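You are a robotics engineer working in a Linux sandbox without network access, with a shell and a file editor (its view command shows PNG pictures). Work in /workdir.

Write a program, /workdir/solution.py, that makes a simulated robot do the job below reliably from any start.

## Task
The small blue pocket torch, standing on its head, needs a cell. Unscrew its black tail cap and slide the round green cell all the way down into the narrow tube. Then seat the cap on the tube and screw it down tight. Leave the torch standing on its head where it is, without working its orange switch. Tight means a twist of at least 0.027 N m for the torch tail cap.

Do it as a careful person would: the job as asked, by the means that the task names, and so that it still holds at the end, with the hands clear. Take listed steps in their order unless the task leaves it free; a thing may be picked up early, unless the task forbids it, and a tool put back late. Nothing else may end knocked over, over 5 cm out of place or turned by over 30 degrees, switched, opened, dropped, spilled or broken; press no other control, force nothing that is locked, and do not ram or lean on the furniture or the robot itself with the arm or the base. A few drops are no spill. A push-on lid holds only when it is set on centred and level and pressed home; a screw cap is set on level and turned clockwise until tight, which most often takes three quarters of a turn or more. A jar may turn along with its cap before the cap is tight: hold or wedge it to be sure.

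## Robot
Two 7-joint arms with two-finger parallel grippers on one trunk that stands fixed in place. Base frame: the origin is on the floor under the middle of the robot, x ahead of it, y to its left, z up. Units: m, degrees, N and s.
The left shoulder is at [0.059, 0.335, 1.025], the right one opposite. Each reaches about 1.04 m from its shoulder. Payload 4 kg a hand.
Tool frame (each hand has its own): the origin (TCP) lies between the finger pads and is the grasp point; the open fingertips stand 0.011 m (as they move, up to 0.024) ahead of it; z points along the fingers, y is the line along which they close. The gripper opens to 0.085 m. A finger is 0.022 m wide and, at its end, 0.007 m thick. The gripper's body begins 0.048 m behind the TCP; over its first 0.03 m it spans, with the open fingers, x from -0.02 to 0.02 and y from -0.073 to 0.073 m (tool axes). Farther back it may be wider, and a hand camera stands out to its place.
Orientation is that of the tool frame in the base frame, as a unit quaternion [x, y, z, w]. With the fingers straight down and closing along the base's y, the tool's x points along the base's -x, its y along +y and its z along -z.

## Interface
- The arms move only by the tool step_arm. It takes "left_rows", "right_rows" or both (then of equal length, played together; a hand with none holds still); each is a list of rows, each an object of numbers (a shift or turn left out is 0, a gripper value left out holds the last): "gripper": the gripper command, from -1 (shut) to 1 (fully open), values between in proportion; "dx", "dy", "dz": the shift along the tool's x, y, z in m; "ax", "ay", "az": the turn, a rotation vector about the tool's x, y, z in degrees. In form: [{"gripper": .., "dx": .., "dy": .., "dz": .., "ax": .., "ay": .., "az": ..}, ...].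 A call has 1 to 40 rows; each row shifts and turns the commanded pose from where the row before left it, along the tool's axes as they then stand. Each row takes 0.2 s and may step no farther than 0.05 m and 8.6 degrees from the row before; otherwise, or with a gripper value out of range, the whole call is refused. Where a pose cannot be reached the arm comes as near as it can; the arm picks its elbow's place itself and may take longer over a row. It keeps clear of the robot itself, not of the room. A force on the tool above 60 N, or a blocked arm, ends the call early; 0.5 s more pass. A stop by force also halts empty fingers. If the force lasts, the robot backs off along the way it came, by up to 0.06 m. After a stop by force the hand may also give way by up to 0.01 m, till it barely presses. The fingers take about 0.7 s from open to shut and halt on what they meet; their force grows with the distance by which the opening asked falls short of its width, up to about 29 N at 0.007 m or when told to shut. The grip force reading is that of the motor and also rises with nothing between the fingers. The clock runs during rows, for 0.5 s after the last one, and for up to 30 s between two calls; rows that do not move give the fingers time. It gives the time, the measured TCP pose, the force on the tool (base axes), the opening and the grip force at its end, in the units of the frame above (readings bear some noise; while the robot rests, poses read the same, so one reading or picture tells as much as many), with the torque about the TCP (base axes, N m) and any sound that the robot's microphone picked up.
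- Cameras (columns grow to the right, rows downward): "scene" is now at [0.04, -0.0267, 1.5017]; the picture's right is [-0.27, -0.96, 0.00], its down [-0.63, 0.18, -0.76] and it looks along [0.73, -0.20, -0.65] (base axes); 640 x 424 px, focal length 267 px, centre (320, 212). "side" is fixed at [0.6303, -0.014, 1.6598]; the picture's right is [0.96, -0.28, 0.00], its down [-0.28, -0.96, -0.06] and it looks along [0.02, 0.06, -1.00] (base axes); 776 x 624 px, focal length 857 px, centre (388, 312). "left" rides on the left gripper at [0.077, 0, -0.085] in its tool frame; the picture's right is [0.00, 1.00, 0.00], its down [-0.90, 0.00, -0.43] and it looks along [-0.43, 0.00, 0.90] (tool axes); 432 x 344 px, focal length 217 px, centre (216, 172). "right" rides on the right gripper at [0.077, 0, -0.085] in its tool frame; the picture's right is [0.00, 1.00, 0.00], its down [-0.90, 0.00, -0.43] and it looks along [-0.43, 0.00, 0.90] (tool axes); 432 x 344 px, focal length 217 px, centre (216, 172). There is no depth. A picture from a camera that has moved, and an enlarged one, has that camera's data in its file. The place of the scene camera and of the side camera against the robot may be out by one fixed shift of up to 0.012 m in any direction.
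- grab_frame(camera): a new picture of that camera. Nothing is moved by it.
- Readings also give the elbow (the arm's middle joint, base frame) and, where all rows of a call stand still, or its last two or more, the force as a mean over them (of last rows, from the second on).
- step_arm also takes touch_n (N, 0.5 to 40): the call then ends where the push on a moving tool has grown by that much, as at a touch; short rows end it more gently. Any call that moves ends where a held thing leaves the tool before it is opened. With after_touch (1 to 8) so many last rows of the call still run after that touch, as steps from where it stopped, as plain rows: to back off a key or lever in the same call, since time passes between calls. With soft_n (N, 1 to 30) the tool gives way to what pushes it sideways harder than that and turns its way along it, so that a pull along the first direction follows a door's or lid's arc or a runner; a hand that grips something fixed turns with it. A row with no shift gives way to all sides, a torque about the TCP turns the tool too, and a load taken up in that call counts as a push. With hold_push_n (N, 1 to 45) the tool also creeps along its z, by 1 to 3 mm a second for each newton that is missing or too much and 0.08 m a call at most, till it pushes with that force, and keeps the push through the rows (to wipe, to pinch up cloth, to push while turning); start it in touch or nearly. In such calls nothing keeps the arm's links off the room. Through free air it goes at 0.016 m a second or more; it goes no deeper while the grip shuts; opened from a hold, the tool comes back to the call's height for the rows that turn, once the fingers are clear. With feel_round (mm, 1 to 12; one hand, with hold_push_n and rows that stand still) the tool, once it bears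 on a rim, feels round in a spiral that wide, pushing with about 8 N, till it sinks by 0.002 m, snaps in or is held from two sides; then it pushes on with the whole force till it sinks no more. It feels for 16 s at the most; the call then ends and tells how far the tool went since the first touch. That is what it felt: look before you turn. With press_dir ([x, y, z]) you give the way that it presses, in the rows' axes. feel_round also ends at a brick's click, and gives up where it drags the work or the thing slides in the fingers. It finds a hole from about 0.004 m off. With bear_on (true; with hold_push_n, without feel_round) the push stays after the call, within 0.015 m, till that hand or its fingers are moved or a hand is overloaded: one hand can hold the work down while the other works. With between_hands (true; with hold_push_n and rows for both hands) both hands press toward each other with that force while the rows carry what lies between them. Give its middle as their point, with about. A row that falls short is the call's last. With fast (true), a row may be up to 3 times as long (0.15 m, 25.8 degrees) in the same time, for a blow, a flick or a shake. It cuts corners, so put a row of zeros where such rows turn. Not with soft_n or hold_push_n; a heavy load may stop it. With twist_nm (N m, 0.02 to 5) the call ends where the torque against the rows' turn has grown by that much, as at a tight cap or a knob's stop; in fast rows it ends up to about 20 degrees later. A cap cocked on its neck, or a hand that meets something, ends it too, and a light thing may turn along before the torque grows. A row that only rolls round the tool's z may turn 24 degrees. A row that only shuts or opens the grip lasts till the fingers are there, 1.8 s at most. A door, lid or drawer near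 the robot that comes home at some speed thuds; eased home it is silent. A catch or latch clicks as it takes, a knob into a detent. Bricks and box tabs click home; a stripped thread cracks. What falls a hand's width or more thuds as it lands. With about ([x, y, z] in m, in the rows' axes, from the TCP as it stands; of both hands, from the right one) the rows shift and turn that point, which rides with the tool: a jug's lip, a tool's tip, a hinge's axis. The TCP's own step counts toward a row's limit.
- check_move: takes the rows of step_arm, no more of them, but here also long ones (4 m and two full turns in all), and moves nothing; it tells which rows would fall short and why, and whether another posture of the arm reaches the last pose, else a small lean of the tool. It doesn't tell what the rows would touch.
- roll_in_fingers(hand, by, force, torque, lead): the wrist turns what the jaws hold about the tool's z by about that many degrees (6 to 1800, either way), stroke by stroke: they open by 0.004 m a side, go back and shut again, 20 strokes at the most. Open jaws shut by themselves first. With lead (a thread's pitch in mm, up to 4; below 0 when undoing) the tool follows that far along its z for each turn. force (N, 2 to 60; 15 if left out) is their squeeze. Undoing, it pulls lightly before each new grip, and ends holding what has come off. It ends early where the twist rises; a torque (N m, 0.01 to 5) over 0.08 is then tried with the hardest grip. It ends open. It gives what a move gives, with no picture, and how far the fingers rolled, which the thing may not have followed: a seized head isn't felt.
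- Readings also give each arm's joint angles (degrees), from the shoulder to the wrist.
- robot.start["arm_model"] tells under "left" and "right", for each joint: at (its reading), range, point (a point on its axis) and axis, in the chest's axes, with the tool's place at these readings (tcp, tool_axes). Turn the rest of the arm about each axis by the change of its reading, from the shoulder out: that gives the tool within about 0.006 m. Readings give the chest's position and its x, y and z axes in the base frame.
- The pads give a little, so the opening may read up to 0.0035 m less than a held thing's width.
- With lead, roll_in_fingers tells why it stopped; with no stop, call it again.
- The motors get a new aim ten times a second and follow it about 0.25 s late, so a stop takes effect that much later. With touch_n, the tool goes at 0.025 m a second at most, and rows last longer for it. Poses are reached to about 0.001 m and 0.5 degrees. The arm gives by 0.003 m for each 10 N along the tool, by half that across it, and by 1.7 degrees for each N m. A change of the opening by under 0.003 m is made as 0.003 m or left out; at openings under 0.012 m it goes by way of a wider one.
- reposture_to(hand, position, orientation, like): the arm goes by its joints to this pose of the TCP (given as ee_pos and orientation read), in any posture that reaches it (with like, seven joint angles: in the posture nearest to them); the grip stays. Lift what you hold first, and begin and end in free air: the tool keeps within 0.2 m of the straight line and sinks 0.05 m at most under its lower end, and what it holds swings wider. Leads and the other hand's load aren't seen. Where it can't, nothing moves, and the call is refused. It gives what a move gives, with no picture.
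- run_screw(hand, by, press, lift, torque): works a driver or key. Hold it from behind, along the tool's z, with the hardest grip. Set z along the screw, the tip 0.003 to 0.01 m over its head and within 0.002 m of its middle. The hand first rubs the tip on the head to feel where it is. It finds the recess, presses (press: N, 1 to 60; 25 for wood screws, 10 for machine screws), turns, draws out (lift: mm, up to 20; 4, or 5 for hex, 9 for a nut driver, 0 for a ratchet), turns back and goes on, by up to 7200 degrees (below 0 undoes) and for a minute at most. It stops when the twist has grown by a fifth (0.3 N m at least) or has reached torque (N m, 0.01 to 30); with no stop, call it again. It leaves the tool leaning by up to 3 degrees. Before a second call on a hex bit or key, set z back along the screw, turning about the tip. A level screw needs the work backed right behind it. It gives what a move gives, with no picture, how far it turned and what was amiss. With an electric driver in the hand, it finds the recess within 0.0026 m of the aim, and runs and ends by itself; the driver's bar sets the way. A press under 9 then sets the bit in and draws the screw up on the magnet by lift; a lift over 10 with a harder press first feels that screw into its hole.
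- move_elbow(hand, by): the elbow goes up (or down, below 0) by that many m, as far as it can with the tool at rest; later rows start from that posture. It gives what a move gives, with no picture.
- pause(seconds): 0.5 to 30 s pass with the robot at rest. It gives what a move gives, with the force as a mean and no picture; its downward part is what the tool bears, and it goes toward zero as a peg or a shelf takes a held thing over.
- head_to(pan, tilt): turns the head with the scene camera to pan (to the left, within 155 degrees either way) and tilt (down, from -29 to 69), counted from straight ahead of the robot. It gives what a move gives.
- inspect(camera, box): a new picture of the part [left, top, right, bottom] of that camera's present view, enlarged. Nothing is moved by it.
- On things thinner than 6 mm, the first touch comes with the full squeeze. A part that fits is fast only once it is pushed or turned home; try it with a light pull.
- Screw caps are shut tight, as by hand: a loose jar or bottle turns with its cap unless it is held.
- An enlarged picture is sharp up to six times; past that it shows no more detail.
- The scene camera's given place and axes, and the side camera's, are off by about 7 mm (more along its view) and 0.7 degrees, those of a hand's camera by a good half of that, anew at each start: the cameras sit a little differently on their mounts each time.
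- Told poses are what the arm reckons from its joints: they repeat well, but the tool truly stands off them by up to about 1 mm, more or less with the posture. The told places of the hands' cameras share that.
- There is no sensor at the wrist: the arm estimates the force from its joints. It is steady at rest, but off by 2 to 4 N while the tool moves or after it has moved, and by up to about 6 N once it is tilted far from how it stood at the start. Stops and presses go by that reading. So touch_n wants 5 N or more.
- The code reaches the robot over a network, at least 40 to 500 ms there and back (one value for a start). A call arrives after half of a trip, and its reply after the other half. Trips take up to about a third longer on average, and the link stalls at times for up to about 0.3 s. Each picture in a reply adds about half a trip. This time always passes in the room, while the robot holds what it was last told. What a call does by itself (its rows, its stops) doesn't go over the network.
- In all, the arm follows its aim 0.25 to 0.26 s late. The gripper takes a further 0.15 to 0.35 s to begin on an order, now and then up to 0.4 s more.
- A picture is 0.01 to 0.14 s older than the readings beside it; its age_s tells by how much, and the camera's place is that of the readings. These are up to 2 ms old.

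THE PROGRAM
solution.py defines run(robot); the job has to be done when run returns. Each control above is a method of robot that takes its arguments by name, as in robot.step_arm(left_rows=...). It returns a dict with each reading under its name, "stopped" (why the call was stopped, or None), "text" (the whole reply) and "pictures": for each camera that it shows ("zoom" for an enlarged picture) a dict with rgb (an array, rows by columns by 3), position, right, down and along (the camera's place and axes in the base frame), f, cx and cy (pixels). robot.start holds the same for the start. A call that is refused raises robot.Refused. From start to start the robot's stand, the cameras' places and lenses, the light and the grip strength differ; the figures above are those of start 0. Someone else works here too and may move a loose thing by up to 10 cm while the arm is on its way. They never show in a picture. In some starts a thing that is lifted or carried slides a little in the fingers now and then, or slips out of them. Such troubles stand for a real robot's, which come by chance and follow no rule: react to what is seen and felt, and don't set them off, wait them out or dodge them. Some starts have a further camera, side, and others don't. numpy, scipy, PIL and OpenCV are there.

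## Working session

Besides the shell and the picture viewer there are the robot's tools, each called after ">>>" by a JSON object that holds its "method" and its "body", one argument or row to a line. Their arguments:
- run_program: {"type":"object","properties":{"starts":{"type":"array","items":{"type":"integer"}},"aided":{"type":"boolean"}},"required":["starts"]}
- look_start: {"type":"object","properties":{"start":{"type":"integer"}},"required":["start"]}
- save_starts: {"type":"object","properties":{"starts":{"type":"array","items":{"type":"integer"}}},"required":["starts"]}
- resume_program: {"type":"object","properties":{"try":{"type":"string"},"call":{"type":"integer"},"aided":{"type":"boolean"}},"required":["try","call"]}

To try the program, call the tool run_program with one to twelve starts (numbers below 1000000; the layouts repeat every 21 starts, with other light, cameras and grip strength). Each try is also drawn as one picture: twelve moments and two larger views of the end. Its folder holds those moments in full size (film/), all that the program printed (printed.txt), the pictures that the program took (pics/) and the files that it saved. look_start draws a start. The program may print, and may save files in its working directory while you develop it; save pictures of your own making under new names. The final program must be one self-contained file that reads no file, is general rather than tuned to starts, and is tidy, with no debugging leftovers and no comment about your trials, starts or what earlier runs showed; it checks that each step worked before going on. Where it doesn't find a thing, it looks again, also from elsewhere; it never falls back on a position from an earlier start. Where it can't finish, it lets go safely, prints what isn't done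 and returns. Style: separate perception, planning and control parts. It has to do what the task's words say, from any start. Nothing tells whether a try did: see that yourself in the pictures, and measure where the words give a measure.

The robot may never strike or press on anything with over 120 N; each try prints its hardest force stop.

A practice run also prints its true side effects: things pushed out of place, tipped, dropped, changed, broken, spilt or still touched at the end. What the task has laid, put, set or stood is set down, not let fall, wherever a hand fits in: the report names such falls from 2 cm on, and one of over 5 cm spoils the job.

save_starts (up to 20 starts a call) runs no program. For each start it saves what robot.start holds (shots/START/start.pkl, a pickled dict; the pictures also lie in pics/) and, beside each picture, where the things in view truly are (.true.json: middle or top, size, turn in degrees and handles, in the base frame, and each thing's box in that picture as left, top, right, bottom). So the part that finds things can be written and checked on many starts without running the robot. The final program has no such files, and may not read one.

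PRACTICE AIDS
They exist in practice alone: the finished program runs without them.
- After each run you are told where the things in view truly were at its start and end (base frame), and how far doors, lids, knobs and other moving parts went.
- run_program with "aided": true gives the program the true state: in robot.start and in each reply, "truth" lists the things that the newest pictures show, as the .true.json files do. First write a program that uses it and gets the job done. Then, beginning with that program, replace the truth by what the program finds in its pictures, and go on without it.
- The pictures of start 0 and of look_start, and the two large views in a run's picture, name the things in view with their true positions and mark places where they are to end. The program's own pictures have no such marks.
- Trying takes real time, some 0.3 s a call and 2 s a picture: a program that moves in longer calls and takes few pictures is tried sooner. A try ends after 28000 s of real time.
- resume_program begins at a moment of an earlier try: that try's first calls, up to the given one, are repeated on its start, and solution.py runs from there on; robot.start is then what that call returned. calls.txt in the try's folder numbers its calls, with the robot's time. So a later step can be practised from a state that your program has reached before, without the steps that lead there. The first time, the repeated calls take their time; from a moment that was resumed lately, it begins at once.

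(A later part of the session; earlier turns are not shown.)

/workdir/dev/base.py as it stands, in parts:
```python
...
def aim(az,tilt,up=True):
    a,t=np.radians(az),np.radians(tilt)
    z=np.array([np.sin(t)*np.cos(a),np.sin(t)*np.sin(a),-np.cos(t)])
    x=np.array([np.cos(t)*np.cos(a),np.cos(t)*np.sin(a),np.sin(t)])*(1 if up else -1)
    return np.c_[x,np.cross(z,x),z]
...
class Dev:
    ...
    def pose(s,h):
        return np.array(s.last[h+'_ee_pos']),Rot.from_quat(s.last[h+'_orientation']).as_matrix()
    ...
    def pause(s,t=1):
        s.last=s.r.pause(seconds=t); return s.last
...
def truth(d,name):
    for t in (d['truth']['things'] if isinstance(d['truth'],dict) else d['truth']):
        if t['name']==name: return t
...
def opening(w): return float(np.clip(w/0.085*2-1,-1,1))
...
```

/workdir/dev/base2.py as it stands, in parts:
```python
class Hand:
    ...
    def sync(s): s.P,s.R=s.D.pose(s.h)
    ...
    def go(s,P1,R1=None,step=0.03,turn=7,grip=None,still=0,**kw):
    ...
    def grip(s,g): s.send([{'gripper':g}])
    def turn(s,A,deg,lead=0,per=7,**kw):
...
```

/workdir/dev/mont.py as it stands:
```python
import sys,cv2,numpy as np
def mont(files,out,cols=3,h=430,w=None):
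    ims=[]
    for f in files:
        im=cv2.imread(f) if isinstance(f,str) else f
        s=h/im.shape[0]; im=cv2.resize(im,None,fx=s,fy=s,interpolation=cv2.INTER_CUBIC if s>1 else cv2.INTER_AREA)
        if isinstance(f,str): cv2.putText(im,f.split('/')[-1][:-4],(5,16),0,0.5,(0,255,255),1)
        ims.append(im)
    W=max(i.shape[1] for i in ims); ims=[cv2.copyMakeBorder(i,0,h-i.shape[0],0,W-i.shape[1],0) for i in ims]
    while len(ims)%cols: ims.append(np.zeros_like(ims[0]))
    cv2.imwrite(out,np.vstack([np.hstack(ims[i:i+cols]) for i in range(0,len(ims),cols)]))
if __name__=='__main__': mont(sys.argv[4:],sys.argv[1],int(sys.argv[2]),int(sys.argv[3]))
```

>>> {"method": "run_program", "body": {
  "starts": [0,1,2,3,4,5],
  "aided": true
}}

```text
start 0: the program ran to its end; ended at 24 s after 11 calls; force stops 0; side effects: none; picture: runs/009_start0/film.png
truly, at the start (base frame, m): pocket torch middle [0.73, 0.1, 0.798], turned -90.0 degrees; rechargeable cell middle [0.71, -0.05, 0.767], turned 90.0 degrees; pocket torch tube top [0.73, 0.1, 0.79], turned -90.0 degrees; torch tail cap middle [0.73, 0.1, 0.844], turned -90.0 degrees; pocket torch switch middle [0.715, 0.1, 0.802], slid to -0.0 (shut 0.0, open 0.006)
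truly, at the end (base frame, m): pocket torch middle [0.73, 0.1, 0.798], turned -90.0 degrees; rechargeable cell middle [0.789, -0.036, 0.767], turned 121.0 degrees; pocket torch tube top [0.73, 0.1, 0.79], turned -90.0 degrees; torch tail cap middle [0.73, 0.1, 0.844], turned -90.0 degrees; pocket torch switch middle [0.715, 0.1, 0.802], slid to -0.0 (shut 0.0, open 0.006); volume knob middle [0.908, 0.114, 0.771], turned to 70.0 degrees (shut 0.0, open 270.0); phone middle [0.951, 0.036, 0.764], turned -78.0 degrees; bass knob middle [0.904, 0.133, 0.771], turned to -0.0 degrees (shut -135.0, open 135.0); treble knob middle [0.899, 0.152, 0.771], turned to 50.0 degrees (shut -135.0, open 135.0); red clip jaw middle [0.98, -0.079, 0.767], turned to -0.0 degrees (shut 0.0, open 14.0); red clip middle [0.979, -0.079, 0.764], turned 164.0 degrees; torch reflector middle [0.961, -0.157, 0.777], turned -58.0 degrees; black lamp wire middle [0.989, -0.137, 0.782]; red torch lead middle [1.0, -0.106, 0.775]; yellow lamp wire middle [0.995, -0.147, 0.779]; amplifier middle [0.957, 0.145, 0.77], turned 102.0 degrees
truly, parts that move: pocket torch switch slides from 0 (shut) to 6 (open) mm: -0 at the start, -0 to -0 on the way, -0 at the end; red clip jaw turns from 0 (shut) to 14 (open) degrees: -0 at the start, -0 to -0 on the way, -0 at the end; volume knob turns from 0 (shut) to 270 (open) degrees: 70 at the start, 70 to 70 on the way, 70 at the end; bass knob turns from -135 (shut) to 135 (open) degrees: -0 at the start, -0 to -0 on the way, -0 at the end; treble knob turns from -135 (shut) to 135 (open) degrees: 50 at the start, 50 to 50 on the way, 50 at the end
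cell moved [0. 0. 0.] 90.0 torch {'name': 'pocket torch', 'centre': [0.73, 0.1, 0.798], 'size': [0.035, 0.035, 0.076], 'yaw': -90.0, 'tilt': 0, 'foot_top_z': [0.76, 0.836]}
MOVE 0 17.5 0.014 28.7 (array([ 4.9433,  0.5068, 35.9323]), 90, 109.0, [0.729, 0.03, 0.881])
MOVE 1 21.9 0.014 29.2 (array([ 4.4556,  0.6424, 35.9109]), 1, 90.0, [0.71, -0.05, 0.857])
   STOP stopped in row 9 (right hand): the held thing left the tool; the commanded pose is now the measured one
MOVE 2 24.2 0.0 23.0 (array([-90.6714, -10.0111, 111.3104]), 75, 122.0, [0.786, -0.038, 0.768])

start 1: the program ran to its end; ended at 25 s after 11 calls; force stops 0; side effects: none; picture: runs/009_start1/film.png
truly, at the start (base frame, m): pocket torch middle [0.68, 0.1, 0.798], turned -90.0 degrees; rechargeable cell middle [0.66, -0.05, 0.767], turned 90.0 degrees; pocket torch tube top [0.68, 0.1, 0.79], turned -90.0 degrees; torch tail cap middle [0.68, 0.1, 0.844], turned -90.0 degrees; pocket torch switch middle [0.665, 0.1, 0.802], slid to -0.0 (shut 0.0, open 0.006)
truly, at the end (base frame, m): pocket torch middle [0.68, 0.1, 0.798], turned -90.0 degrees; rechargeable cell middle [0.687, -0.132, 0.767], turned -76.0 degrees; pocket torch tube top [0.68, 0.1, 0.79], turned -90.0 degrees; torch tail cap middle [0.68, 0.1, 0.844], turned -90.0 degrees; pocket torch switch middle [0.665, 0.1, 0.802], slid to -0.0 (shut 0.0, open 0.006); volume knob middle [0.858, 0.114, 0.771], turned to 70.0 degrees (shut 0.0, open 270.0); phone middle [0.901, 0.036, 0.764], turned -78.0 degrees; torch reflector middle [0.911, -0.157, 0.777], turned -58.0 degrees; bass knob middle [0.854, 0.133, 0.771], turned to -0.0 degrees (shut -135.0, open 135.0); red clip jaw middle [0.93, -0.079,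 0.767], turned to -0.0 degrees (shut 0.0, open 14.0); red clip middle [0.929, -0.079, 0.764], turned 164.0 degrees; treble knob middle [0.849, 0.152, 0.771], turned to 50.0 degrees (shut -135.0, open 135.0); black lamp wire middle [0.939, -0.137, 0.782]; red torch lead middle [0.95, -0.106, 0.775]; yellow lamp wire middle [0.945, -0.147, 0.779]; stylus middle [0.82, -0.301, 0.764], turned 75.0 degrees
truly, parts that move: pocket torch switch slides from 0 (shut) to 6 (open) mm: -0 at the start, -0 to -0 on the way, -0 at the end; red clip jaw turns from 0 (shut) to 14 (open) degrees: -0 at the start, -0 to -0 on the way, -0 at the end; volume knob turns from 0 (shut) to 270 (open) degrees: 70 at the start, 70 to 70 on the way, 70 at the end; bass knob turns from -135 (shut) to 135 (open) degrees: -0 at the start, -0 to -0 on the way, -0 at the end; treble knob turns from -135 (shut) to 135 (open) degrees: 50 at the start, 50 to 50 on the way, 50 at the end
cell moved [0. 0. 0.] 90.0 torch {'name': 'pocket torch', 'centre': [0.68, 0.1, 0.798], 'size': [0.035, 0.035, 0.076], 'yaw': -90.0, 'tilt': 0, 'foot_top_z': [0.76, 0.836]}
MOVE 0 18.3 0.014 39.6 (array([ 3.7277, -0.2989, 35.2252]), 90, 159.0, [0.68, 0.03, 0.882])
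MOVE 1 22.9 0.014 39.9 (array([ 2.7738, -0.4296, 36.0146]), 2, 90.0, [0.66, -0.051, 0.856])
   STOP stopped in row 5 (right hand): the held thing left the tool; the commanded pose is now the measured one
MOVE 2 24.8 0.0 32.2 (array([-130.2949,  -43.7071,   40.792 ]), 148, -76.0, [0.687, -0.132, 0.767])

start 2: the program ran to its end; ended at 16 s after 9 calls; force stops 0; side effects: none; picture: runs/009_start2/film.png
truly, at the start (base frame, m): pocket torch middle [0.73, 0.05, 0.798], turned -90.0 degrees; rechargeable cell middle [0.71, -0.1, 0.767], turned 90.0 degrees; pocket torch tube top [0.73, 0.05, 0.79], turned -90.0 degrees; torch tail cap middle [0.73, 0.05, 0.844], turned -90.0 degrees
truly, at the end (base frame, m): pocket torch middle [0.73, 0.05, 0.798], turned -90.0 degrees; rechargeable cell middle [0.751, -0.012, 0.767], turned -147.0 degrees; pocket torch tube top [0.73, 0.05, 0.79], turned -90.0 degrees; torch tail cap middle [0.73, 0.05, 0.844], turned -90.0 degrees; pocket torch switch middle [0.715, 0.05, 0.802], slid to -0.0 (shut 0.0, open 0.006); volume knob middle [0.908, 0.064, 0.771], turned to 70.0 degrees (shut 0.0, open 270.0); bass knob middle [0.904, 0.083, 0.771], turned to -0.0 degrees (shut -135.0, open 135.0); treble knob middle [0.899, 0.102, 0.771], turned to 50.0 degrees (shut -135.0, open 135.0); phone middle [0.951, -0.014, 0.764], turned -78.0 degrees; torch reflector middle [0.961, -0.207, 0.777], turned -58.0 degrees; amplifier middle [0.957, 0.095, 0.77], turned 102.0 degrees; stylus middle [0.87, -0.351, 0.764], turned 75.0 degrees; black test lead middle [1.05, 0.004, 0.765]; lens ring middle [1.08, -0.213, 0.765], turned -90.0 degrees; red test lead middle [1.14, -0.026, 0.762]
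truly, parts that move: red clip jaw turns from 0 (shut) to 14 (open) degrees: -0 at the start, -0 to -0 on the way, -0 at the end; volume knob turns from 0 (shut) to 270 (open) degrees: 70 at the start, 70 to 70 on the way, 70 at the end; bass knob turns from -135 (shut) to 135 (open) degrees: -0 at the start, -0 to -0 on the way, -0 at the end; treble knob turns from -135 (shut) to 135 (open) degrees: 50 at the start, 50 to 50 on the way, 50 at the end; pocket torch switch slides from 0 (shut) to 6 (open) mm: -0 at the start, -0 to -0 on the way, -0 at the end
cell moved [0. 0. 0.] 90.0 torch {'name': 'pocket torch', 'centre': [0.73, 0.05, 0.798], 'size': [0.035, 0.035, 0.076], 'yaw': -90.0, 'tilt': 0, 'foot_top_z': [0.76, 0.836]}
   STOP stopped in row 14 (right hand): the held thing left the tool; the commanded pose is now the measured one
MOVE 0 16.1 0.0 25.1 (array([  0.6108,   2.4367, 146.7165]), 45, -147.0, [0.751, -0.013, 0.767])

start 3: the program ran to its end; ended at 42 s after 14 calls; force stops 0; side effects: cell is still touched; picture: runs/009_start3/film.png
truly, at the start (base frame, m): pocket torch middle [0.73, 0.1, 0.798], turned -90.0 degrees; rechargeable cell middle [0.71, -0.05, 0.767], turned 90.0 degrees; pocket torch tube top [0.73, 0.1, 0.79], turned -90.0 degrees; torch tail cap middle [0.73, 0.1, 0.844], turned -90.0 degrees; pocket torch switch middle [0.715, 0.1, 0.802], slid to -0.0 (shut 0.0, open 0.006)
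truly, at the end (base frame, m): pocket torch middle [0.73, 0.1, 0.798], turned -90.0 degrees; rechargeable cell middle [0.71, -0.05, 0.858], turned 90.0 degrees; pocket torch tube top [0.73, 0.1, 0.79], turned -90.0 degrees; torch tail cap middle [0.73, 0.1, 0.844], turned -90.0 degrees; pocket torch switch middle [0.715, 0.1, 0.802], slid to -0.0 (shut 0.0, open 0.006); phone middle [0.951, 0.036, 0.764], turned -78.0 degrees; stylus middle [0.87, -0.301, 0.764], turned 75.0 degrees; volume knob middle [0.908, 0.114, 0.771], turned to 70.0 degrees (shut 0.0, open 270.0); bass knob middle [0.904, 0.133, 0.771], turned to -0.0 degrees (shut -135.0, open 135.0); treble knob middle [0.899, 0.152, 0.771], turned to 50.0 degrees (shut -135.0, open 135.0); lower torch shell middle [1.025, -0.112, 0.769], turned -141.0 degrees; small black clip jaw middle [1.035, -0.057, 0.767], turned to -0.0 degrees (shut 0.0, open 14.0); amplifier middle [0.957, 0.145, 0.77], turned 102.0 degrees; black test lead middle [1.05, 0.054, 0.765]; lens ring middle [1.08, -0.163, 0.765], turned -90.0 degrees; circuit board middle [0.955, -0.395, 0.767], turned -84.0 degrees
truly, parts that move: pocket torch switch slides from 0 (shut) to 6 (open) mm: -0 at the start, -0 to -0 on the way, -0 at the end; red clip jaw turns from 0 (shut) to 14 (open) degrees: -0 at the start, -0 to -0 on the way, -0 at the end; volume knob turns from 0 (shut) to 270 (open) degrees: 70 at the start, 70 to 70 on the way, 70 at the end; bass knob turns from -135 (shut) to 135 (open) degrees: -0 at the start, -0 to -0 on the way, -0 at the end; treble knob turns from -135 (shut) to 135 (open) degrees: 50 at the start, 50 to 50 on the way, 50 at the end; small black clip jaw turns from 0 (shut) to 14 (open) degrees: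 -0 at the start, -0 to -0 on the way, -0 at the end
cell moved [0. 0. 0.] 90.0 torch {'name': 'pocket torch', 'centre': [0.73, 0.1, 0.798], 'size': [0.035, 0.035, 0.076], 'yaw': -90.0, 'tilt': 0, 'foot_top_z': [0.76, 0.836]}
MOVE 0 19.1 0.0141 37.5 (array([ 5.257 , -0.5381, 35.3712]), 90, 73.0, [0.729, 0.029, 0.881])
MOVE 1 23.7 0.0141 37.6 (array([ 4.8594,  0.1827, 35.5816]), 1, 90.0, [0.71, -0.05, 0.858])
MOVE 2 28.3 0.0141 38.4 (array([ 4.1105, -0.215 , 35.7613]), 90, 71.0, [0.73, 0.03, 0.882])
MOVE 3 32.9 0.0141 38.0 (array([ 4.9833,  0.4   , 35.835 ]), 1, 90.0, [0.71, -0.049, 0.858])
MOVE 4 37.6 0.0141 37.8 (array([ 4.3754, -0.0228, 36.4845]), 90, 75.0, [0.73, 0.03, 0.881])
MOVE 5 42.2 0.0141 37.9 (array([ 4.2606,  0.6135, 35.9822]), 1, 90.0, [0.71, -0.05, 0.857])

start 4: the program ran to its end; ended at 39 s after 14 calls; force stops 0; side effects: cell is still touched; picture: runs/009_start4/film.png
truly, at the start (base frame, m): pocket torch middle [0.68, 0.1, 0.798], turned -90.0 degrees; rechargeable cell middle [0.66, -0.05, 0.767], turned 90.0 degrees; pocket torch tube top [0.68, 0.1, 0.79], turned -90.0 degrees; torch tail cap middle [0.68, 0.1, 0.844], turned -90.0 degrees; pocket torch switch middle [0.665, 0.1, 0.802], slid to -0.0 (shut 0.0, open 0.006); stylus middle [0.82, -0.301, 0.764], turned 75.0 degrees
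truly, at the end (base frame, m): pocket torch middle [0.68, 0.1, 0.798], turned -90.0 degrees; rechargeable cell middle [0.661, -0.051, 0.857], turned 90.0 degrees; pocket torch tube top [0.68, 0.1, 0.79], turned -90.0 degrees; torch tail cap middle [0.68, 0.1, 0.844], turned -90.0 degrees; pocket torch switch middle [0.665, 0.1, 0.802], slid to -0.0 (shut 0.0, open 0.006); torch reflector middle [0.911, -0.157, 0.777], turned -58.0 degrees; phone middle [0.901, 0.036, 0.764], turned -78.0 degrees; stylus middle [0.82, -0.301, 0.764], turned 75.0 degrees; volume knob middle [0.858, 0.114, 0.771], turned to 70.0 degrees (shut 0.0, open 270.0); bass knob middle [0.854, 0.133, 0.771], turned to -0.0 degrees (shut -135.0, open 135.0); treble knob middle [0.849, 0.152, 0.771], turned to 50.0 degrees (shut -135.0, open 135.0); lower torch shell middle [0.975, -0.112, 0.769], turned -141.0 degrees; amplifier middle [0.907, 0.145, 0.77], turned 102.0 degrees; black test lead middle [1.0, 0.054, 0.765]; lens ring middle [1.03, -0.163, 0.765], turned -90.0 degrees; amplifier power plug middle [0.963, 0.181, 0.77], turned 102.0 degrees
truly, parts that move: pocket torch switch slides from 0 (shut) to 6 (open) mm: -0 at the start, -0 to -0 on the way, -0 at the end; red clip jaw turns from 0 (shut) to 14 (open) degrees: -0 at the start, -0 to -0 on the way, -0 at the end; volume knob turns from 0 (shut) to 270 (open) degrees: 70 at the start, 70 to 70 on the way, 70 at the end; bass knob turns from -135 (shut) to 135 (open) degrees: -0 at the start, -0 to -0 on the way, -0 at the end; treble knob turns from -135 (shut) to 135 (open) degrees: 50 at the start, 50 to 50 on the way, 50 at the end; small black clip jaw turns from 0 (shut) to 14 (open) degrees: -0 at the start, -0 to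 -0 on the way, -0 at the end
cell moved [0. 0. 0.] 90.0 torch {'name': 'pocket torch', 'centre': [0.68, 0.1, 0.798], 'size': [0.035, 0.035, 0.076], 'yaw': -90.0, 'tilt': 0, 'foot_top_z': [0.76, 0.836]}
MOVE 0 16.9 0.0141 37.8 (array([ 3.6846,  0.6993, 34.2062]), 90, 103.0, [0.679, 0.03, 0.883])
MOVE 1 21.3 0.0141 37.3 (array([ 4.1826,  0.228 , 34.8262]), 1, 90.0, [0.66, -0.051, 0.858])
MOVE 2 25.6 0.0141 37.7 (array([ 3.7936,  0.6664, 34.5558]), 90, -174.0, [0.68, 0.03, 0.883])
MOVE 3 30.0 0.0141 37.8 (array([ 4.5683, -0.1179, 35.445 ]), 1, 90.0, [0.66, -0.05, 0.858])
MOVE 4 34.5 0.0141 38.1 (array([ 3.9444,  0.7789, 34.6609]), 90, 145.0, [0.679, 0.03, 0.882])
MOVE 5 38.9 0.0141 38.2 (array([ 4.361 ,  0.3133, 35.7052]), 1, 90.0, [0.661, -0.05, 0.857])

start 5: the program ran to its end; ended at 18 s after 9 calls; force stops 0; side effects: none; picture: runs/009_start5/film.png
truly, at the start (base frame, m): pocket torch middle [0.73, 0.05, 0.798], turned -90.0 degrees; rechargeable cell middle [0.71, -0.1, 0.767], turned 90.0 degrees; pocket torch tube top [0.73, 0.05, 0.79], turned -90.0 degrees; torch tail cap middle [0.73, 0.05, 0.844], turned -90.0 degrees; pocket torch switch middle [0.715, 0.05, 0.802], slid to -0.0 (shut 0.0, open 0.006)
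truly, at the end (base frame, m): pocket torch middle [0.73, 0.05, 0.798], turned -90.0 degrees; rechargeable cell middle [0.714, 0.008, 0.767], turned -83.0 degrees; pocket torch tube top [0.73, 0.05, 0.79], turned -90.0 degrees; torch tail cap middle [0.73, 0.05, 0.844], turned -90.0 degrees; pocket torch switch middle [0.715, 0.05, 0.802], slid to -0.0 (shut 0.0, open 0.006); volume knob middle [0.908, 0.064, 0.771], turned to 70.0 degrees (shut 0.0, open 270.0); bass knob middle [0.904, 0.083, 0.771], turned to -0.0 degrees (shut -135.0, open 135.0); treble knob middle [0.899, 0.102, 0.771], turned to 50.0 degrees (shut -135.0, open 135.0); phone middle [0.951, -0.013, 0.764], turned -78.0 degrees; amplifier middle [0.957, 0.095, 0.77], turned 103.0 degrees; red clip jaw middle [0.98, -0.128, 0.767], turned to -0.0 degrees (shut 0.0, open 14.0); red clip middle [0.979, -0.129, 0.764], turned 164.0 degrees; torch reflector middle [0.961, -0.207, 0.777], turned -58.0 degrees; black lamp wire middle [0.989, -0.187, 0.782]; small black clip jaw middle [1.035, -0.106, 0.767], turned to -0.0 degrees (shut 0.0, open 14.0); small black clip middle [1.034, -0.107, 0.764], turned 140.0 degrees
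truly, parts that move: pocket torch switch slides from 0 (shut) to 6 (open) mm: -0 at the start, -0 to -0 on the way, -0 at the end; red clip jaw turns from 0 (shut) to 14 (open) degrees: -0 at the start, -0 to -0 on the way, -0 at the end; volume knob turns from 0 (shut) to 270 (open) degrees: 70 at the start, 70 to 70 on the way, 70 at the end; bass knob turns from -135 (shut) to 135 (open) degrees: -0 at the start, -0 to -0 on the way, -0 at the end; treble knob turns from -135 (shut) to 135 (open) degrees: 50 at the start, 50 to 50 on the way, 50 at the end; small black clip jaw turns from 0 (shut) to 14 (open) degrees: -0 at the start, -0 to -0 on the way, -0 at the end
cell moved [0. 0. 0.] 90.0 torch {'name': 'pocket torch', 'centre': [0.73, 0.05, 0.798], 'size': [0.035, 0.035, 0.076], 'yaw': -90.0, 'tilt': 0, 'foot_top_z': [0.76, 0.836]}
   STOP stopped in row 16 (right hand): the held thing left the tool; the commanded pose is now the measured one
MOVE 0 18.4 0.0 20.9 (array([ 54.2501,  19.3128, 137.1767]), 123, -83.0, [0.714, 0.008, 0.767])
```

```bash
cd /workdir; cat > dev/e6.py <<'E'
def run(robot):
    D=Dev(robot); Rh=Hand(D,'right')
    C=np.array(truth(robot.start,'rechargeable cell')['centre']); T=np.array(truth(robot.start,'pocket torch')['centre'])
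    R=aim(90,0); corner=R@np.array([0,0,0.0235])
    P=np.array([C[0],C[1],0.761])-corner
    Rh.go(P+[0,0,0.10],R,grip=opening(0.036))
    Rh.go(P+[0,0,0.02],R,still=2); Rh.go(P,step=0.005,still=2); Rh.grip(-1)
    R2=aim(20,35,False); M=np.array([T[0],T[1],0.836]); tip=np.array([0.0187,0,0.0564])
    Rh.go(P+[0,0,0.05],step=0.01); Rh.go(Rh.P+[0,0,0.04]); P1,R1=Rh.P,Rh.R
    for k in range(8):
        P,R=(M+[0,-0.07,0.02]-R2@tip,R2) if k%2==0 else (P1,R1)
        st=Rh.go(P,R); e=truth(D.last,'rechargeable cell'); p,r=D.pose('right')
        print('MOVE',k,D.last['time'],D.last['right_width'],e and (np.round(r.T@(np.array(e['centre'])-p)*1000,1),e['tilt']))
        if st or D.last['right_width']<0.005: break
E
cat dev/base.py dev/base2.py dev/e6.py > solution.py
```

```text
(no output)
```

>>> {"method": "run_program", "body": {
  "starts": [0,1,2,5],
  "aided": true
}}

```text
start 0: the program ran to its end; ended at 43 s after 14 calls; force stops 0; side effects: none; picture: runs/010_start0/film.png
truly, at the start (base frame, m): pocket torch middle [0.73, 0.1, 0.798], turned -90.0 degrees; rechargeable cell middle [0.71, -0.05, 0.767], turned 90.0 degrees; pocket torch tube top [0.73, 0.1, 0.79], turned -90.0 degrees; torch tail cap middle [0.73, 0.1, 0.844], turned -90.0 degrees; pocket torch switch middle [0.715, 0.1, 0.802], slid to -0.0 (shut 0.0, open 0.006)
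truly, at the end (base frame, m): pocket torch middle [0.73, 0.1, 0.798], turned -90.0 degrees; rechargeable cell middle [0.645, 0.058, 0.767], turned -33.0 degrees; pocket torch tube top [0.73, 0.1, 0.79], turned -90.0 degrees; torch tail cap middle [0.73, 0.1, 0.844], turned -90.0 degrees; pocket torch switch middle [0.715, 0.1, 0.802], slid to -0.0 (shut 0.0, open 0.006); volume knob middle [0.908, 0.114, 0.771], turned to 70.0 degrees (shut 0.0, open 270.0); bass knob middle [0.904, 0.133, 0.771], turned to -0.0 degrees (shut -135.0, open 135.0); phone middle [0.951, 0.036, 0.764], turned -78.0 degrees; treble knob middle [0.899, 0.152, 0.771], turned to 50.0 degrees (shut -135.0, open 135.0); red clip jaw middle [0.98, -0.079, 0.767], turned to -0.0 degrees (shut 0.0, open 14.0); red clip middle [0.979, -0.079, 0.764], turned 164.0 degrees; torch reflector middle [0.961, -0.157, 0.777], turned -58.0 degrees; black lamp wire middle [0.989, -0.137, 0.782]; amplifier middle [0.957, 0.145, 0.77], turned 102.0 degrees; red torch lead middle [1.0, -0.106, 0.775]; yellow lamp wire middle [0.995, -0.147, 0.779]
truly, parts that move: pocket torch switch slides from 0 (shut) to 6 (open) mm: -0 at the start, -0 to -0 on the way, -0 at the end; volume knob turns from 0 (shut) to 270 (open) degrees: 70 at the start, 70 to 70 on the way, 70 at the end; bass knob turns from -135 (shut) to 135 (open) degrees: -0 at the start, -0 to -0 on the way, -0 at the end; red clip jaw turns from 0 (shut) to 14 (open) degrees: -0 at the start, -0 to -0 on the way, -0 at the end; treble knob turns from -135 (shut) to 135 (open) degrees: 50 at the start, 50 to 50 on the way, 50 at the end
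MOVE 0 15.6 0.014 (array([-0.2,  0.2, 17.3]), 37)
MOVE 1 19.6 0.014 (array([-0.,  0., 17.]), 12)
MOVE 2 23.6 0.014 (array([-0.2,  0.1, 17. ]), 37)
MOVE 3 27.7 0.014 (array([-0.8, -0.4, 16.8]), 12)
MOVE 4 31.7 0.014 (array([-0.6, -0.7, 16.8]), 37)
MOVE 5 35.8 0.014 (array([-0.6, -0.3, 18.6]), 11)
MOVE 6 39.8 0.014 (array([ 0.1, -0.1, 18.1]), 37)
   STOP stopped in row 12 (right hand): the held thing left the tool; the commanded pose is now the measured one
MOVE 7 42.5 0.0 (array([126.4, -19. ,  96.5]), 140)

start 1: the program ran to its end; ended at 16 s after 7 calls; force stops 0; side effects: none; picture: runs/010_start1/film.png
truly, at the start (base frame, m): pocket torch middle [0.68, 0.1, 0.798], turned -90.0 degrees; rechargeable cell middle [0.66, -0.05, 0.767], turned 90.0 degrees; pocket torch tube top [0.68, 0.1, 0.79], turned -90.0 degrees; torch tail cap middle [0.68, 0.1, 0.844], turned -90.0 degrees; pocket torch switch middle [0.665, 0.1, 0.802], slid to -0.0 (shut 0.0, open 0.006)
truly, at the end (base frame, m): pocket torch middle [0.68, 0.1, 0.798], turned -90.0 degrees; rechargeable cell middle [0.594, -0.109, 0.767], turned 88.0 degrees; pocket torch tube top [0.68, 0.1, 0.79], turned -90.0 degrees; torch tail cap middle [0.68, 0.1, 0.844], turned -90.0 degrees; pocket torch switch middle [0.665, 0.1, 0.802], slid to -0.0 (shut 0.0, open 0.006); volume knob middle [0.858, 0.114, 0.771], turned to 70.0 degrees (shut 0.0, open 270.0); bass knob middle [0.854, 0.133, 0.771], turned to -0.0 degrees (shut -135.0, open 135.0); treble knob middle [0.849, 0.152, 0.771], turned to 50.0 degrees (shut -135.0, open 135.0); phone middle [0.901, 0.036, 0.764], turned -78.0 degrees; amplifier middle [0.907, 0.145, 0.77], turned 102.0 degrees; red clip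 jaw middle [0.93, -0.079, 0.767], turned to -0.0 degrees (shut 0.0, open 14.0); red clip middle [0.929, -0.079, 0.764], turned 164.0 degrees; torch reflector middle [0.911, -0.157, 0.777], turned -58.0 degrees; red torch lead middle [0.95, -0.106, 0.775]; black lamp wire middle [0.939, -0.137, 0.782]; yellow lamp wire middle [0.945, -0.147, 0.779]
truly, parts that move: pocket torch switch slides from 0 (shut) to 6 (open) mm: -0 at the start, -0 to -0 on the way, -0 at the end; volume knob turns from 0 (shut) to 270 (open) degrees: 70 at the start, 70 to 70 on the way, 70 at the end; bass knob turns from -135 (shut) to 135 (open) degrees: -0 at the start, -0 to -0 on the way, -0 at the end; red clip jaw turns from 0 (shut) to 14 (open) degrees: -0 at the start, -0 to -0 on the way, -0 at the end; treble knob turns from -135 (shut) to 135 (open) degrees: 50 at the start, 50 to 50 on the way, 50 at the end
MOVE 0 16.1 0.0 (array([ 174.8, -101.4,   55.5]), 107)

start 2: the program ran to its end; ended at 15 s after 7 calls; force stops 0; side effects: none; picture: runs/010_start2/film.png
truly, at the start (base frame, m): pocket torch middle [0.73, 0.05, 0.798], turned -90.0 degrees; rechargeable cell middle [0.71, -0.1, 0.767], turned 90.0 degrees; pocket torch tube top [0.73, 0.05, 0.79], turned -90.0 degrees; torch tail cap middle [0.73, 0.05, 0.844], turned -90.0 degrees
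truly, at the end (base frame, m): pocket torch middle [0.73, 0.05, 0.798], turned -90.0 degrees; rechargeable cell middle [0.618, -0.024, 0.767], turned -10.0 degrees; pocket torch tube top [0.73, 0.05, 0.79], turned -90.0 degrees; torch tail cap middle [0.73, 0.05, 0.844], turned -90.0 degrees; pocket torch switch middle [0.715, 0.05, 0.802], slid to -0.0 (shut 0.0, open 0.006); volume knob middle [0.908, 0.064, 0.771], turned to 70.0 degrees (shut 0.0, open 270.0); bass knob middle [0.904, 0.083, 0.771], turned to -0.0 degrees (shut -135.0, open 135.0); treble knob middle [0.899, 0.102, 0.771], turned to 50.0 degrees (shut -135.0, open 135.0); phone middle [0.951, -0.014, 0.764], turned -78.0 degrees; amplifier middle [0.957, 0.095, 0.77], turned 102.0 degrees; red clip jaw middle [0.98, -0.129, 0.767], turned to -0.0 degrees (shut 0.0, open 14.0); red clip middle [0.979, -0.129, 0.764], turned 164.0 degrees; torch reflector middle [0.961, -0.207, 0.777], turned -58.0 degrees; small black clip jaw middle [1.035, -0.107, 0.767], turned to -0.0 degrees (shut 0.0, open 14.0); torch switch board middle [1.02, -0.162, 0.773], turned -146.0 degrees; black test lead middle [1.05, 0.004, 0.765]
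truly, parts that move: volume knob turns from 0 (shut) to 270 (open) degrees: 70 at the start, 70 to 70 on the way, 70 at the end; bass knob turns from -135 (shut) to 135 (open) degrees: -0 at the start, -0 to -0 on the way, -0 at the end; red clip jaw turns from 0 (shut) to 14 (open) degrees: -0 at the start, -0 to -0 on the way, -0 at the end; treble knob turns from -135 (shut) to 135 (open) degrees: 50 at the start, 50 to 50 on the way, 50 at the end; pocket torch switch slides from 0 (shut) to 6 (open) mm: -0 at the start, -0 to -0 on the way, -0 at the end; small black clip jaw turns from 0 (shut) to 14 (open) degrees: -0 at the start, -0 to -0 on the way, -0 at the end
   STOP stopped in row 16 (right hand): the held thing left the tool; the commanded pose is now the measured one
MOVE 0 14.9 0.0 (array([156.8,  21.4,  70.3]), 161)

start 5: the program ran to its end; ended at 17 s after 8 calls; force stops 0; side effects: none; picture: runs/010_start5/film.png
truly, at the start (base frame, m): pocket torch middle [0.73, 0.05, 0.798], turned -90.0 degrees; rechargeable cell middle [0.71, -0.1, 0.767], turned 90.0 degrees; pocket torch tube top [0.73, 0.05, 0.79], turned -90.0 degrees; torch tail cap middle [0.73, 0.05, 0.844], turned -90.0 degrees; pocket torch switch middle [0.715, 0.05, 0.802], slid to -0.0 (shut 0.0, open 0.006)
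truly, at the end (base frame, m): pocket torch middle [0.73, 0.05, 0.798], turned -90.0 degrees; rechargeable cell middle [0.615, -0.037, 0.767], turned 7.0 degrees; pocket torch tube top [0.73, 0.05, 0.79], turned -90.0 degrees; torch tail cap middle [0.73, 0.05, 0.844], turned -90.0 degrees; pocket torch switch middle [0.715, 0.05, 0.802], slid to -0.0 (shut 0.0, open 0.006); volume knob middle [0.908, 0.064, 0.771], turned to 70.0 degrees (shut 0.0, open 270.0); bass knob middle [0.904, 0.083, 0.771], turned to -0.0 degrees (shut -135.0, open 135.0); treble knob middle [0.899, 0.102, 0.771], turned to 50.0 degrees (shut -135.0, open 135.0); phone middle [0.951, -0.013, 0.764], turned -78.0 degrees; amplifier middle [0.957, 0.095, 0.77], turned 103.0 degrees; red clip jaw middle [0.98, -0.128, 0.767], turned to -0.0 degrees (shut 0.0, open 14.0); red clip middle [0.979, -0.129, 0.764], turned 164.0 degrees; torch reflector middle [0.961, -0.207, 0.777], turned -58.0 degrees; torch switch board middle [1.02, -0.161, 0.773], turned -146.0 degrees; lower torch shell middle [1.025, -0.162, 0.769], turned -141.0 degrees; black test lead middle [1.05, 0.004, 0.765]
truly, parts that move: pocket torch switch slides from 0 (shut) to 6 (open) mm: -0 at the start, -0 to -0 on the way, -0 at the end; volume knob turns from 0 (shut) to 270 (open) degrees: 70 at the start, 70 to 70 on the way, 70 at the end; bass knob turns from -135 (shut) to 135 (open) degrees: -0 at the start, -0 to -0 on the way, -0 at the end; red clip jaw turns from 0 (shut) to 14 (open) degrees: -0 at the start, -0 to -0 on the way, -0 at the end; treble knob turns from -135 (shut) to 135 (open) degrees: 50 at the start, 50 to 50 on the way, 50 at the end
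MOVE 0 15.2 0.0141 (array([ 0.7,  0.3, 17.8]), 36)
   STOP stopped in row 5 (right hand): the held thing left the tool; the commanded pose is now the measured one
MOVE 1 16.6 0.0 (array([148.7, -25.7,  74. ]), 178)
```

```bash
cd /workdir; cat dev/base.py dev/base2.py dev/e4.py > solution.py
```

```text
(no output)
```

>>> {"method": "run_program", "body": {
  "starts": [3],
  "aided": true
}}

```text
start 3: the program ran to its end; ended at 128 s after 72 calls; force stops 0; side effects: pocket torch is still touched; pocket torch/cap is still touched; picture: runs/011_start3/film.png
truly, at the start (base frame, m): pocket torch middle [0.73, 0.1, 0.798], turned -90.0 degrees; rechargeable cell middle [0.71, -0.05, 0.767], turned 90.0 degrees; pocket torch tube top [0.73, 0.1, 0.79], turned -90.0 degrees; torch tail cap middle [0.73, 0.1, 0.844], turned -90.0 degrees; pocket torch switch middle [0.715, 0.1, 0.802], slid to -0.0 (shut 0.0, open 0.006)
truly, at the end (base frame, m): pocket torch middle [0.73, 0.1, 0.798], turned -90.0 degrees; rechargeable cell middle [0.729, 0.099, 0.815], turned -159.0 degrees; pocket torch tube top [0.73, 0.1, 0.79], turned -90.0 degrees; torch tail cap middle [0.731, 0.099, 0.851], turned -61.0 degrees; pocket torch switch middle [0.715, 0.1, 0.802], slid to -0.0 (shut 0.0, open 0.006); treble knob middle [0.899, 0.152, 0.771], turned to 50.0 degrees (shut -135.0, open 135.0); bass knob middle [0.904, 0.133, 0.771], turned to -0.0 degrees (shut -135.0, open 135.0); volume knob middle [0.908, 0.114, 0.771], turned to 70.0 degrees (shut 0.0, open 270.0); amplifier middle [0.957, 0.145, 0.77], turned 102.0 degrees; phone middle [0.951, 0.036, 0.764], turned -78.0 degrees; red clip jaw middle [0.98, -0.079, 0.767], turned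 to -0.0 degrees (shut 0.0, open 14.0); red clip middle [0.979, -0.079, 0.764], turned 164.0 degrees; black test lead middle [1.05, 0.054, 0.765]; torch reflector middle [0.961, -0.157, 0.777], turned -58.0 degrees; small black clip jaw middle [1.035, -0.057, 0.767], turned to -0.0 degrees (shut 0.0, open 14.0); small black clip middle [1.034, -0.057, 0.764], turned 140.0 degrees
truly, parts that move: pocket torch switch slides from 0 (shut) to 6 (open) mm: -0 at the start, -0 to -0 on the way, -0 at the end; treble knob turns from -135 (shut) to 135 (open) degrees: 50 at the start, 50 to 50 on the way, 50 at the end; bass knob turns from -135 (shut) to 135 (open) degrees: -0 at the start, -0 to -0 on the way, -0 at the end; volume knob turns from 0 (shut) to 270 (open) degrees: 70 at the start, 70 to 70 on the way, 70 at the end; cell tester sliding contact slides from 0 (shut) to 12 (open) mm: 0 at the start, 0 to 0 on the way, 0 at the end; red clip jaw turns from 0 (shut) to 14 (open) degrees: -0 at the start, -0 to -0 on the way, -0 at the end; small black clip jaw turns from 0 (shut) to 14 (open) degrees: -0 at the start, -0 to -0 on the way, -0 at the end
.0932, 0.8971] F [0.9, 1.1, 2.5] Tz -0.16 w 0.0141 | L F [-0.6, 1.1, 0.7] Tz -0.04 | cap ([0.671, 0.029, 0.768], -96.0, 0) torch ([0.73, 0.1, 0.798], -90.0) cell ([0.73, 0.098, 0.865], 90) []
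e_rightzoom [167, 118, 267, 218] (344, 432, 3) 746.5 212.6 185.8 ['stopped', 'text', '3.44 times; it has an f, cx and cy of its own', 'truth', 'pictures']
e_leftzoom [155, 122, 275, 242] (344, 432, 3) 622.1 218.9 143.3 ['stopped', 'text', '2.87 times; it has an f, cx and cy of its own', 'truth', 'pictures']
   STOP stopped in row 5 (right hand): the force on the tool changed by as much as was asked; the commanded pose now lies on the row's line, as far along as the tool got
[in] t=104.2 R [0.7147, 0.0934, 0.8929] F [1.4, 0.6, 3.1] Tz 0.04 w 0.0141 | L F [-0.5, 1.1, 1.6] Tz -0.05 | cap ([0.671, 0.029, 0.768], -96.0, 0) torch ([0.73, 0.1, 0.798], -90.0) cell ([0.73, 0.098, 0.861], 89) ["stopped in row 5 (right hand): the force on the tool changed by as much as was asked; the commanded pose now lies on the row's line, as far along as the tool got"]
depth [-0.0008  0.0008  0.    ]
f_leftzoom [155, 122, 275, 242] (344, 432, 3) 622.1 218.9 143.3 ['stopped', 'text', '2.87 times; it has an f, cx and cy of its own', 'truth', 'pictures']
[released] t=106.5 R [0.7147, 0.0934, 0.8929] F [1.8, 0.7, 2.5] Tz 0.04 w 0.0296 | L F [-0.7, 0.9, 1.3] Tz -0.03 | cap ([0.671, 0.029, 0.768], -96.0, 0) torch ([0.73, 0.1, 0.798], -90.0) cell ([0.73, 0.103, 0.86], 86) []
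[up] t=108.1 R [0.7138, 0.0936, 0.9327] F [1.3, -1.1, -0.9] Tz -0.02 w 0.0296 | L F [-0.8, 1.0, 1.5] Tz -0.02 | cap ([0.671, 0.029, 0.768], -96.0, 0) torch ([0.73, 0.1, 0.798], -90.0) cell ([0.729, 0.099, 0.815], 90) []
g_leftzoom [175, 161, 255, 241] (344, 432, 3) 933.1 220.3 47.3 ['stopped', 'text', '4.30 times; it has an f, cx and cy of its own', 'truth', 'pictures']
[cap gripped] t=119.7 R [0.6666, 0.0255, 0.7881] F [2.1, 1.3, 1.8] Tz 0.02 w 0.0251 | L F [-0.3, 1.1, 1.1] Tz -0.04 | cap ([0.671, 0.029, 0.768], -96.0, 0) torch ([0.73, 0.1, 0.798], -90.0) cell ([0.729, 0.099, 0.815], 90) []
[cap over] t=125.2 R [0.7293, 0.094, 0.8713] F [-0.3, -0.5, 2.8] Tz -0.1 w 0.0251 | L F [-0.3, 1.0, 1.1] Tz -0.08 | cap ([0.731, 0.099, 0.851], -61.0, 0) torch ([0.73, 0.1, 0.798], -90.0) cell ([0.729, 0.099, 0.815], 90) []
   err  right [ 0.9108  0.0117 -0.5516] [-0.1155  0.3647  0.2019]
h_leftzoom [165, 132, 265, 232] (344, 432, 3) 746.5 219.4 137.6 ['stopped', 'text', '3.44 times; it has an f, cx and cy of its own', 'truth', 'pictures']
```

```bash
cd /workdir/runs/011_start3; python3 ../../dev/mont.py ../../viz/m.png 4 340 e_right.png e_rightzoom.png e_left.png e_leftzoom.png f_leftzoom.png g_left.png g_leftzoom.png h_leftzoom.png
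```

```text
(no output)
```

View /workdir/viz/m.png

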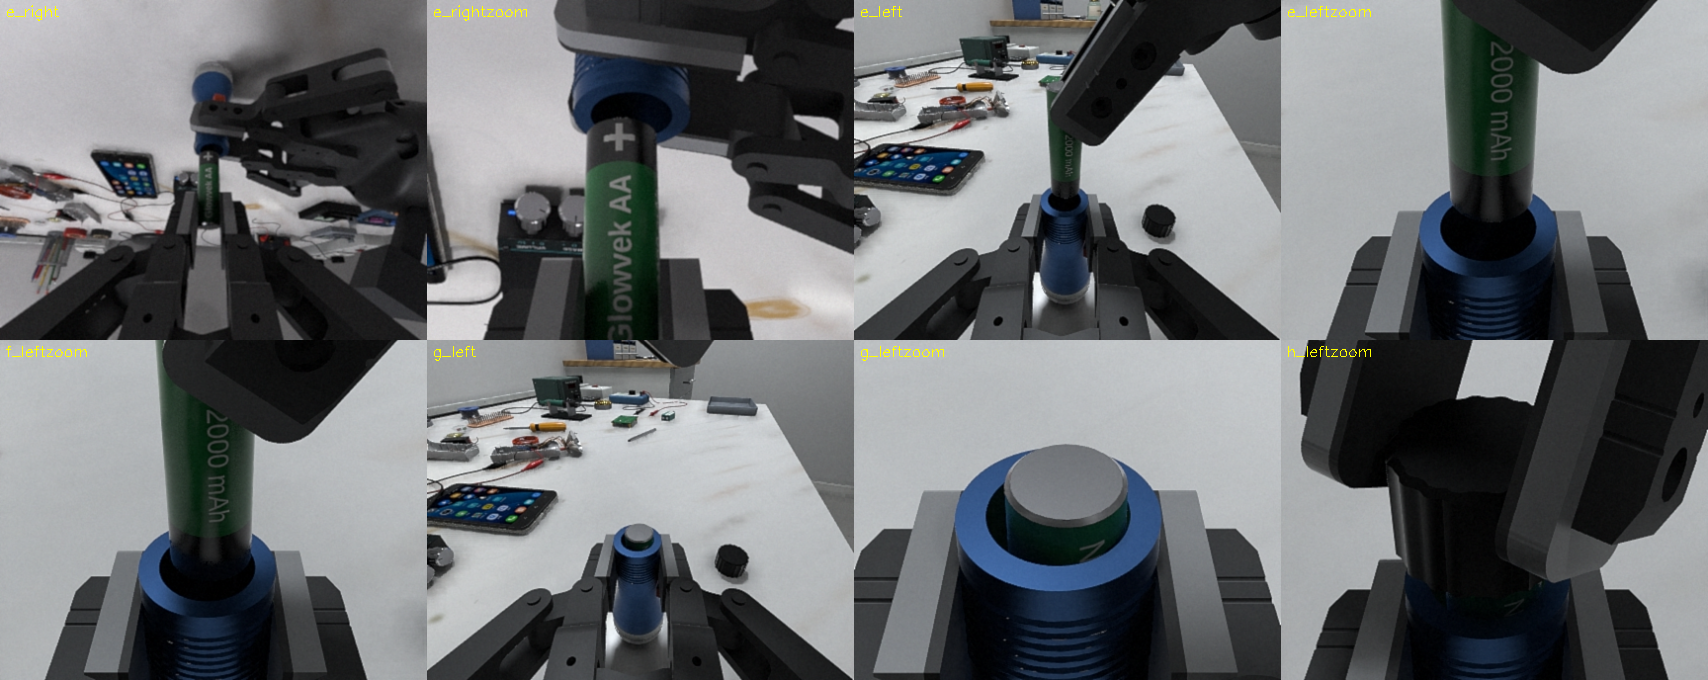

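```bash
cd /workdir; cat > dev/e7.py <<'E'
def b2(D,tag):
    L=D.last; c=truth(L,'torch tail cap'); t=truth(L,'pocket torch')
    print(f"[{tag}] z {L['right_ee_pos'][2]} F {L['right_ft_force']} Tz {L['right_wrist_torque'][2]} | L F {L['left_ft_force']} Tz {L['left_wrist_torque'][2]} | cap {c and (c['centre'],c['yaw'],c['tilt'])} torch {t and t['yaw']}", [l[:60] for l in L['text'].split('\n') if not l.startswith(('left','right','time','chest','head'))])
def run(robot):
    D=Dev(robot); Rh=Hand(D,'right'); A=np.array([0.7298,0.0998,0.845])
    Rh.go(Rh.P+[-0.0008,0.0005,0],still=2); b2(D,'start')
    Rh.go(Rh.P-[0,0,0.012],step=0.001,touch_n=5); b2(D,'touch'); D.pause(0.6); b2(D,'rest'); Rh.sync()
    P0,R0=Rh.P.copy(),Rh.R.copy()
    for k in range(8):
        if k:
            Rh.grip(opening(0.034)); Rh.go(P0-[0,0,0.00035*k],R0,turn=8); Rh.grip(-1); b2(D,'regrip')
        st,got=Rh.turn(A,-65,per=4,twist_nm=0.04); b2(D,f'stroke{k} {got:.1f}')
    D.pause(0.5)
E
cat dev/base.py dev/base2.py dev/e7.py > solution.py
```

```text
(no output)
```

>>> {"method": "resume_program", "body": {
  "try": "011_start3",
  "call": 72,
  "aided": true
}}

```text
start 3: the program ran to its end; ended at 182 s after 33 calls; force stops 0; side effects: pocket torch is still touched; pocket torch/cap is still touched; picture: runs/012_start3/film.png
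truly, at the start (base frame, m): pocket torch middle [0.73, 0.1, 0.798], turned -90.0 degrees; rechargeable cell middle [0.71, -0.05, 0.767], turned 90.0 degrees; pocket torch tube top [0.73, 0.1, 0.79], turned -90.0 degrees; torch tail cap middle [0.73, 0.1, 0.844], turned -90.0 degrees; pocket torch switch middle [0.715, 0.1, 0.802], slid to -0.0 (shut 0.0, open 0.006)
truly, at the end (base frame, m): pocket torch middle [0.73, 0.101, 0.798], turned -90.0 degrees; rechargeable cell middle [0.73, 0.1, 0.815], turned 174.0 degrees; pocket torch tube top [0.73, 0.101, 0.79], turned -90.0 degrees; torch tail cap middle [0.73, 0.101, 0.845], turned 135.0 degrees; pocket torch switch middle [0.715, 0.101, 0.802], slid to -0.0 (shut 0.0, open 0.006); treble knob middle [0.899, 0.152, 0.771], turned to 50.0 degrees (shut -135.0, open 135.0); bass knob middle [0.904, 0.133, 0.771], turned to -0.0 degrees (shut -135.0, open 135.0); volume knob middle [0.908, 0.114, 0.771], turned to 70.0 degrees (shut 0.0, open 270.0); amplifier middle [0.957, 0.145, 0.77], turned 102.0 degrees; phone middle [0.951, 0.036, 0.764], turned -78.0 degrees; black test lead middle [1.05, 0.054, 0.765]; torch reflector middle [0.961, -0.157, 0.777], turned -58.0 degrees; small black clip jaw middle [1.035, -0.057, 0.767], turned to -0.0 degrees (shut 0.0, open 14.0); lower torch shell middle [1.025, -0.112, 0.769], turned -141.0 degrees; cell tester middle [0.96, 0.455, 0.776], turned -90.0 degrees; white speaker wire middle [1.139, 0.187, 0.764]
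truly, parts that move: pocket torch switch slides from 0 (shut) to 6 (open) mm: -0 at the start, -0 to -0 on the way, -0 at the end; treble knob turns from -135 (shut) to 135 (open) degrees: 50 at the start, 50 to 50 on the way, 50 at the end; bass knob turns from -135 (shut) to 135 (open) degrees: -0 at the start, -0 to -0 on the way, -0 at the end; volume knob turns from 0 (shut) to 270 (open) degrees: 70 at the start, 70 to 70 on the way, 70 at the end; cell tester sliding contact slides from 0 (shut) to 12 (open) mm: 0 at the start, 0 to 0 on the way, 0 at the end; red clip jaw turns from 0 (shut) to 14 (open) degrees: -0 at the start, -0 to -0 on the way, -0 at the end; small black clip jaw turns from 0 (shut) to 14 (open) degrees: -0 at the start, -0 to -0 on the way, -0 at the end
by the amount asked; the commanded pose is now the measured one
[stroke2 -20.8] z 0.8654 F [1.2, -1.0, 2.0] Tz -0.04 | L F [0.5, 1.9, 0.0] Tz -0.2 | cap ([0.73, 0.1, 0.846], -132.0, 0) torch -90.0 ['stopped in row 7 (right hand): the torque grew by the amount']
[regrip] z 0.8659 F [2.8, -0.8, 2.4] Tz 0.04 | L F [-0.3, 0.3, 0.0] Tz -0.17 | cap ([0.73, 0.1, 0.846], -132.0, 0) torch -90.0 []
   STOP stopped in row 10 (right hand): the torque grew by the amount asked; the commanded pose is now the measured one
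[stroke3 -32.1] z 0.8654 F [1.1, -0.1, 1.9] Tz -0.03 | L F [0.6, 0.2, -0.5] Tz -0.19 | cap ([0.73, 0.1, 0.846], -164.0, 0) torch -90.0 ['stopped in row 10 (right hand): the torque grew by the amoun']
[regrip] z 0.8649 F [1.2, -2.2, 1.5] Tz -0.02 | L F [-0.2, 0.7, 0.4] Tz -0.14 | cap ([0.73, 0.1, 0.846], -164.0, 0) torch -90.0 []
   STOP stopped in row 9 (right hand): the torque grew by the amount asked; the commanded pose is now the measured one
[stroke4 -27.7] z 0.8648 F [0.8, -2.6, 2.4] Tz -0.01 | L F [0.8, 1.6, 0.1] Tz -0.18 | cap ([0.73, 0.1, 0.846], 168.0, 0) torch -90.0 ['stopped in row 9 (right hand): the torque grew by the amount']
[regrip] z 0.865 F [0.3, -2.0, 1.7] Tz -0.06 | L F [-1.2, 0.1, -0.2] Tz 0.03 | cap ([0.73, 0.1, 0.846], 168.0, 0) torch -90.0 []
   STOP stopped in row 5 (right hand): the torque grew by the amount asked; the commanded pose is now the measured one
[stroke5 -12.0] z 0.8647 F [1.8, -1.1, 1.7] Tz -0.04 | L F [-0.5, -1.3, 1.5] Tz 0.2 | cap ([0.73, 0.1, 0.846], 156.0, 0) torch -90.0 ['stopped in row 5 (right hand): the torque grew by the amount']
[regrip] z 0.8646 F [1.1, -1.3, 3.5] Tz -0.07 | L F [-0.7, -0.4, 1.6] Tz 0.0 | cap ([0.73, 0.1, 0.846], 156.0, 0) torch -90.0 []
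   STOP stopped in row 7 (right hand): the torque grew by the amount asked; the commanded pose is now the measured one
[stroke6 -19.1] z 0.8645 F [1.1, -2.6, 2.0] Tz 0.05 | L F [0.6, 1.2, 0.5] Tz -0.3 | cap ([0.73, 0.1, 0.845], 137.0, 0) torch -90.0 ['stopped in row 7 (right hand): the torque grew by the amount']
[regrip] z 0.8644 F [2.0, -1.8, 2.3] Tz -0.05 | L F [0.6, 1.1, 0.4] Tz -0.37 | cap ([0.73, 0.101, 0.845], 137.0, 0) torch -90.0 []
   STOP stopped in row 3 (right hand): the torque grew by the amount asked; the commanded pose is now the measured one
[stroke7 -2.6] z 0.8644 F [1.5, -1.7, 1.6] Tz -0.04 | L F [-0.9, 2.4, 0.5] Tz -0.18 | cap ([0.73, 0.101, 0.845], 135.0, 0) torch -90.0 ['stopped in row 3 (right hand): the torque grew by the amount']
```

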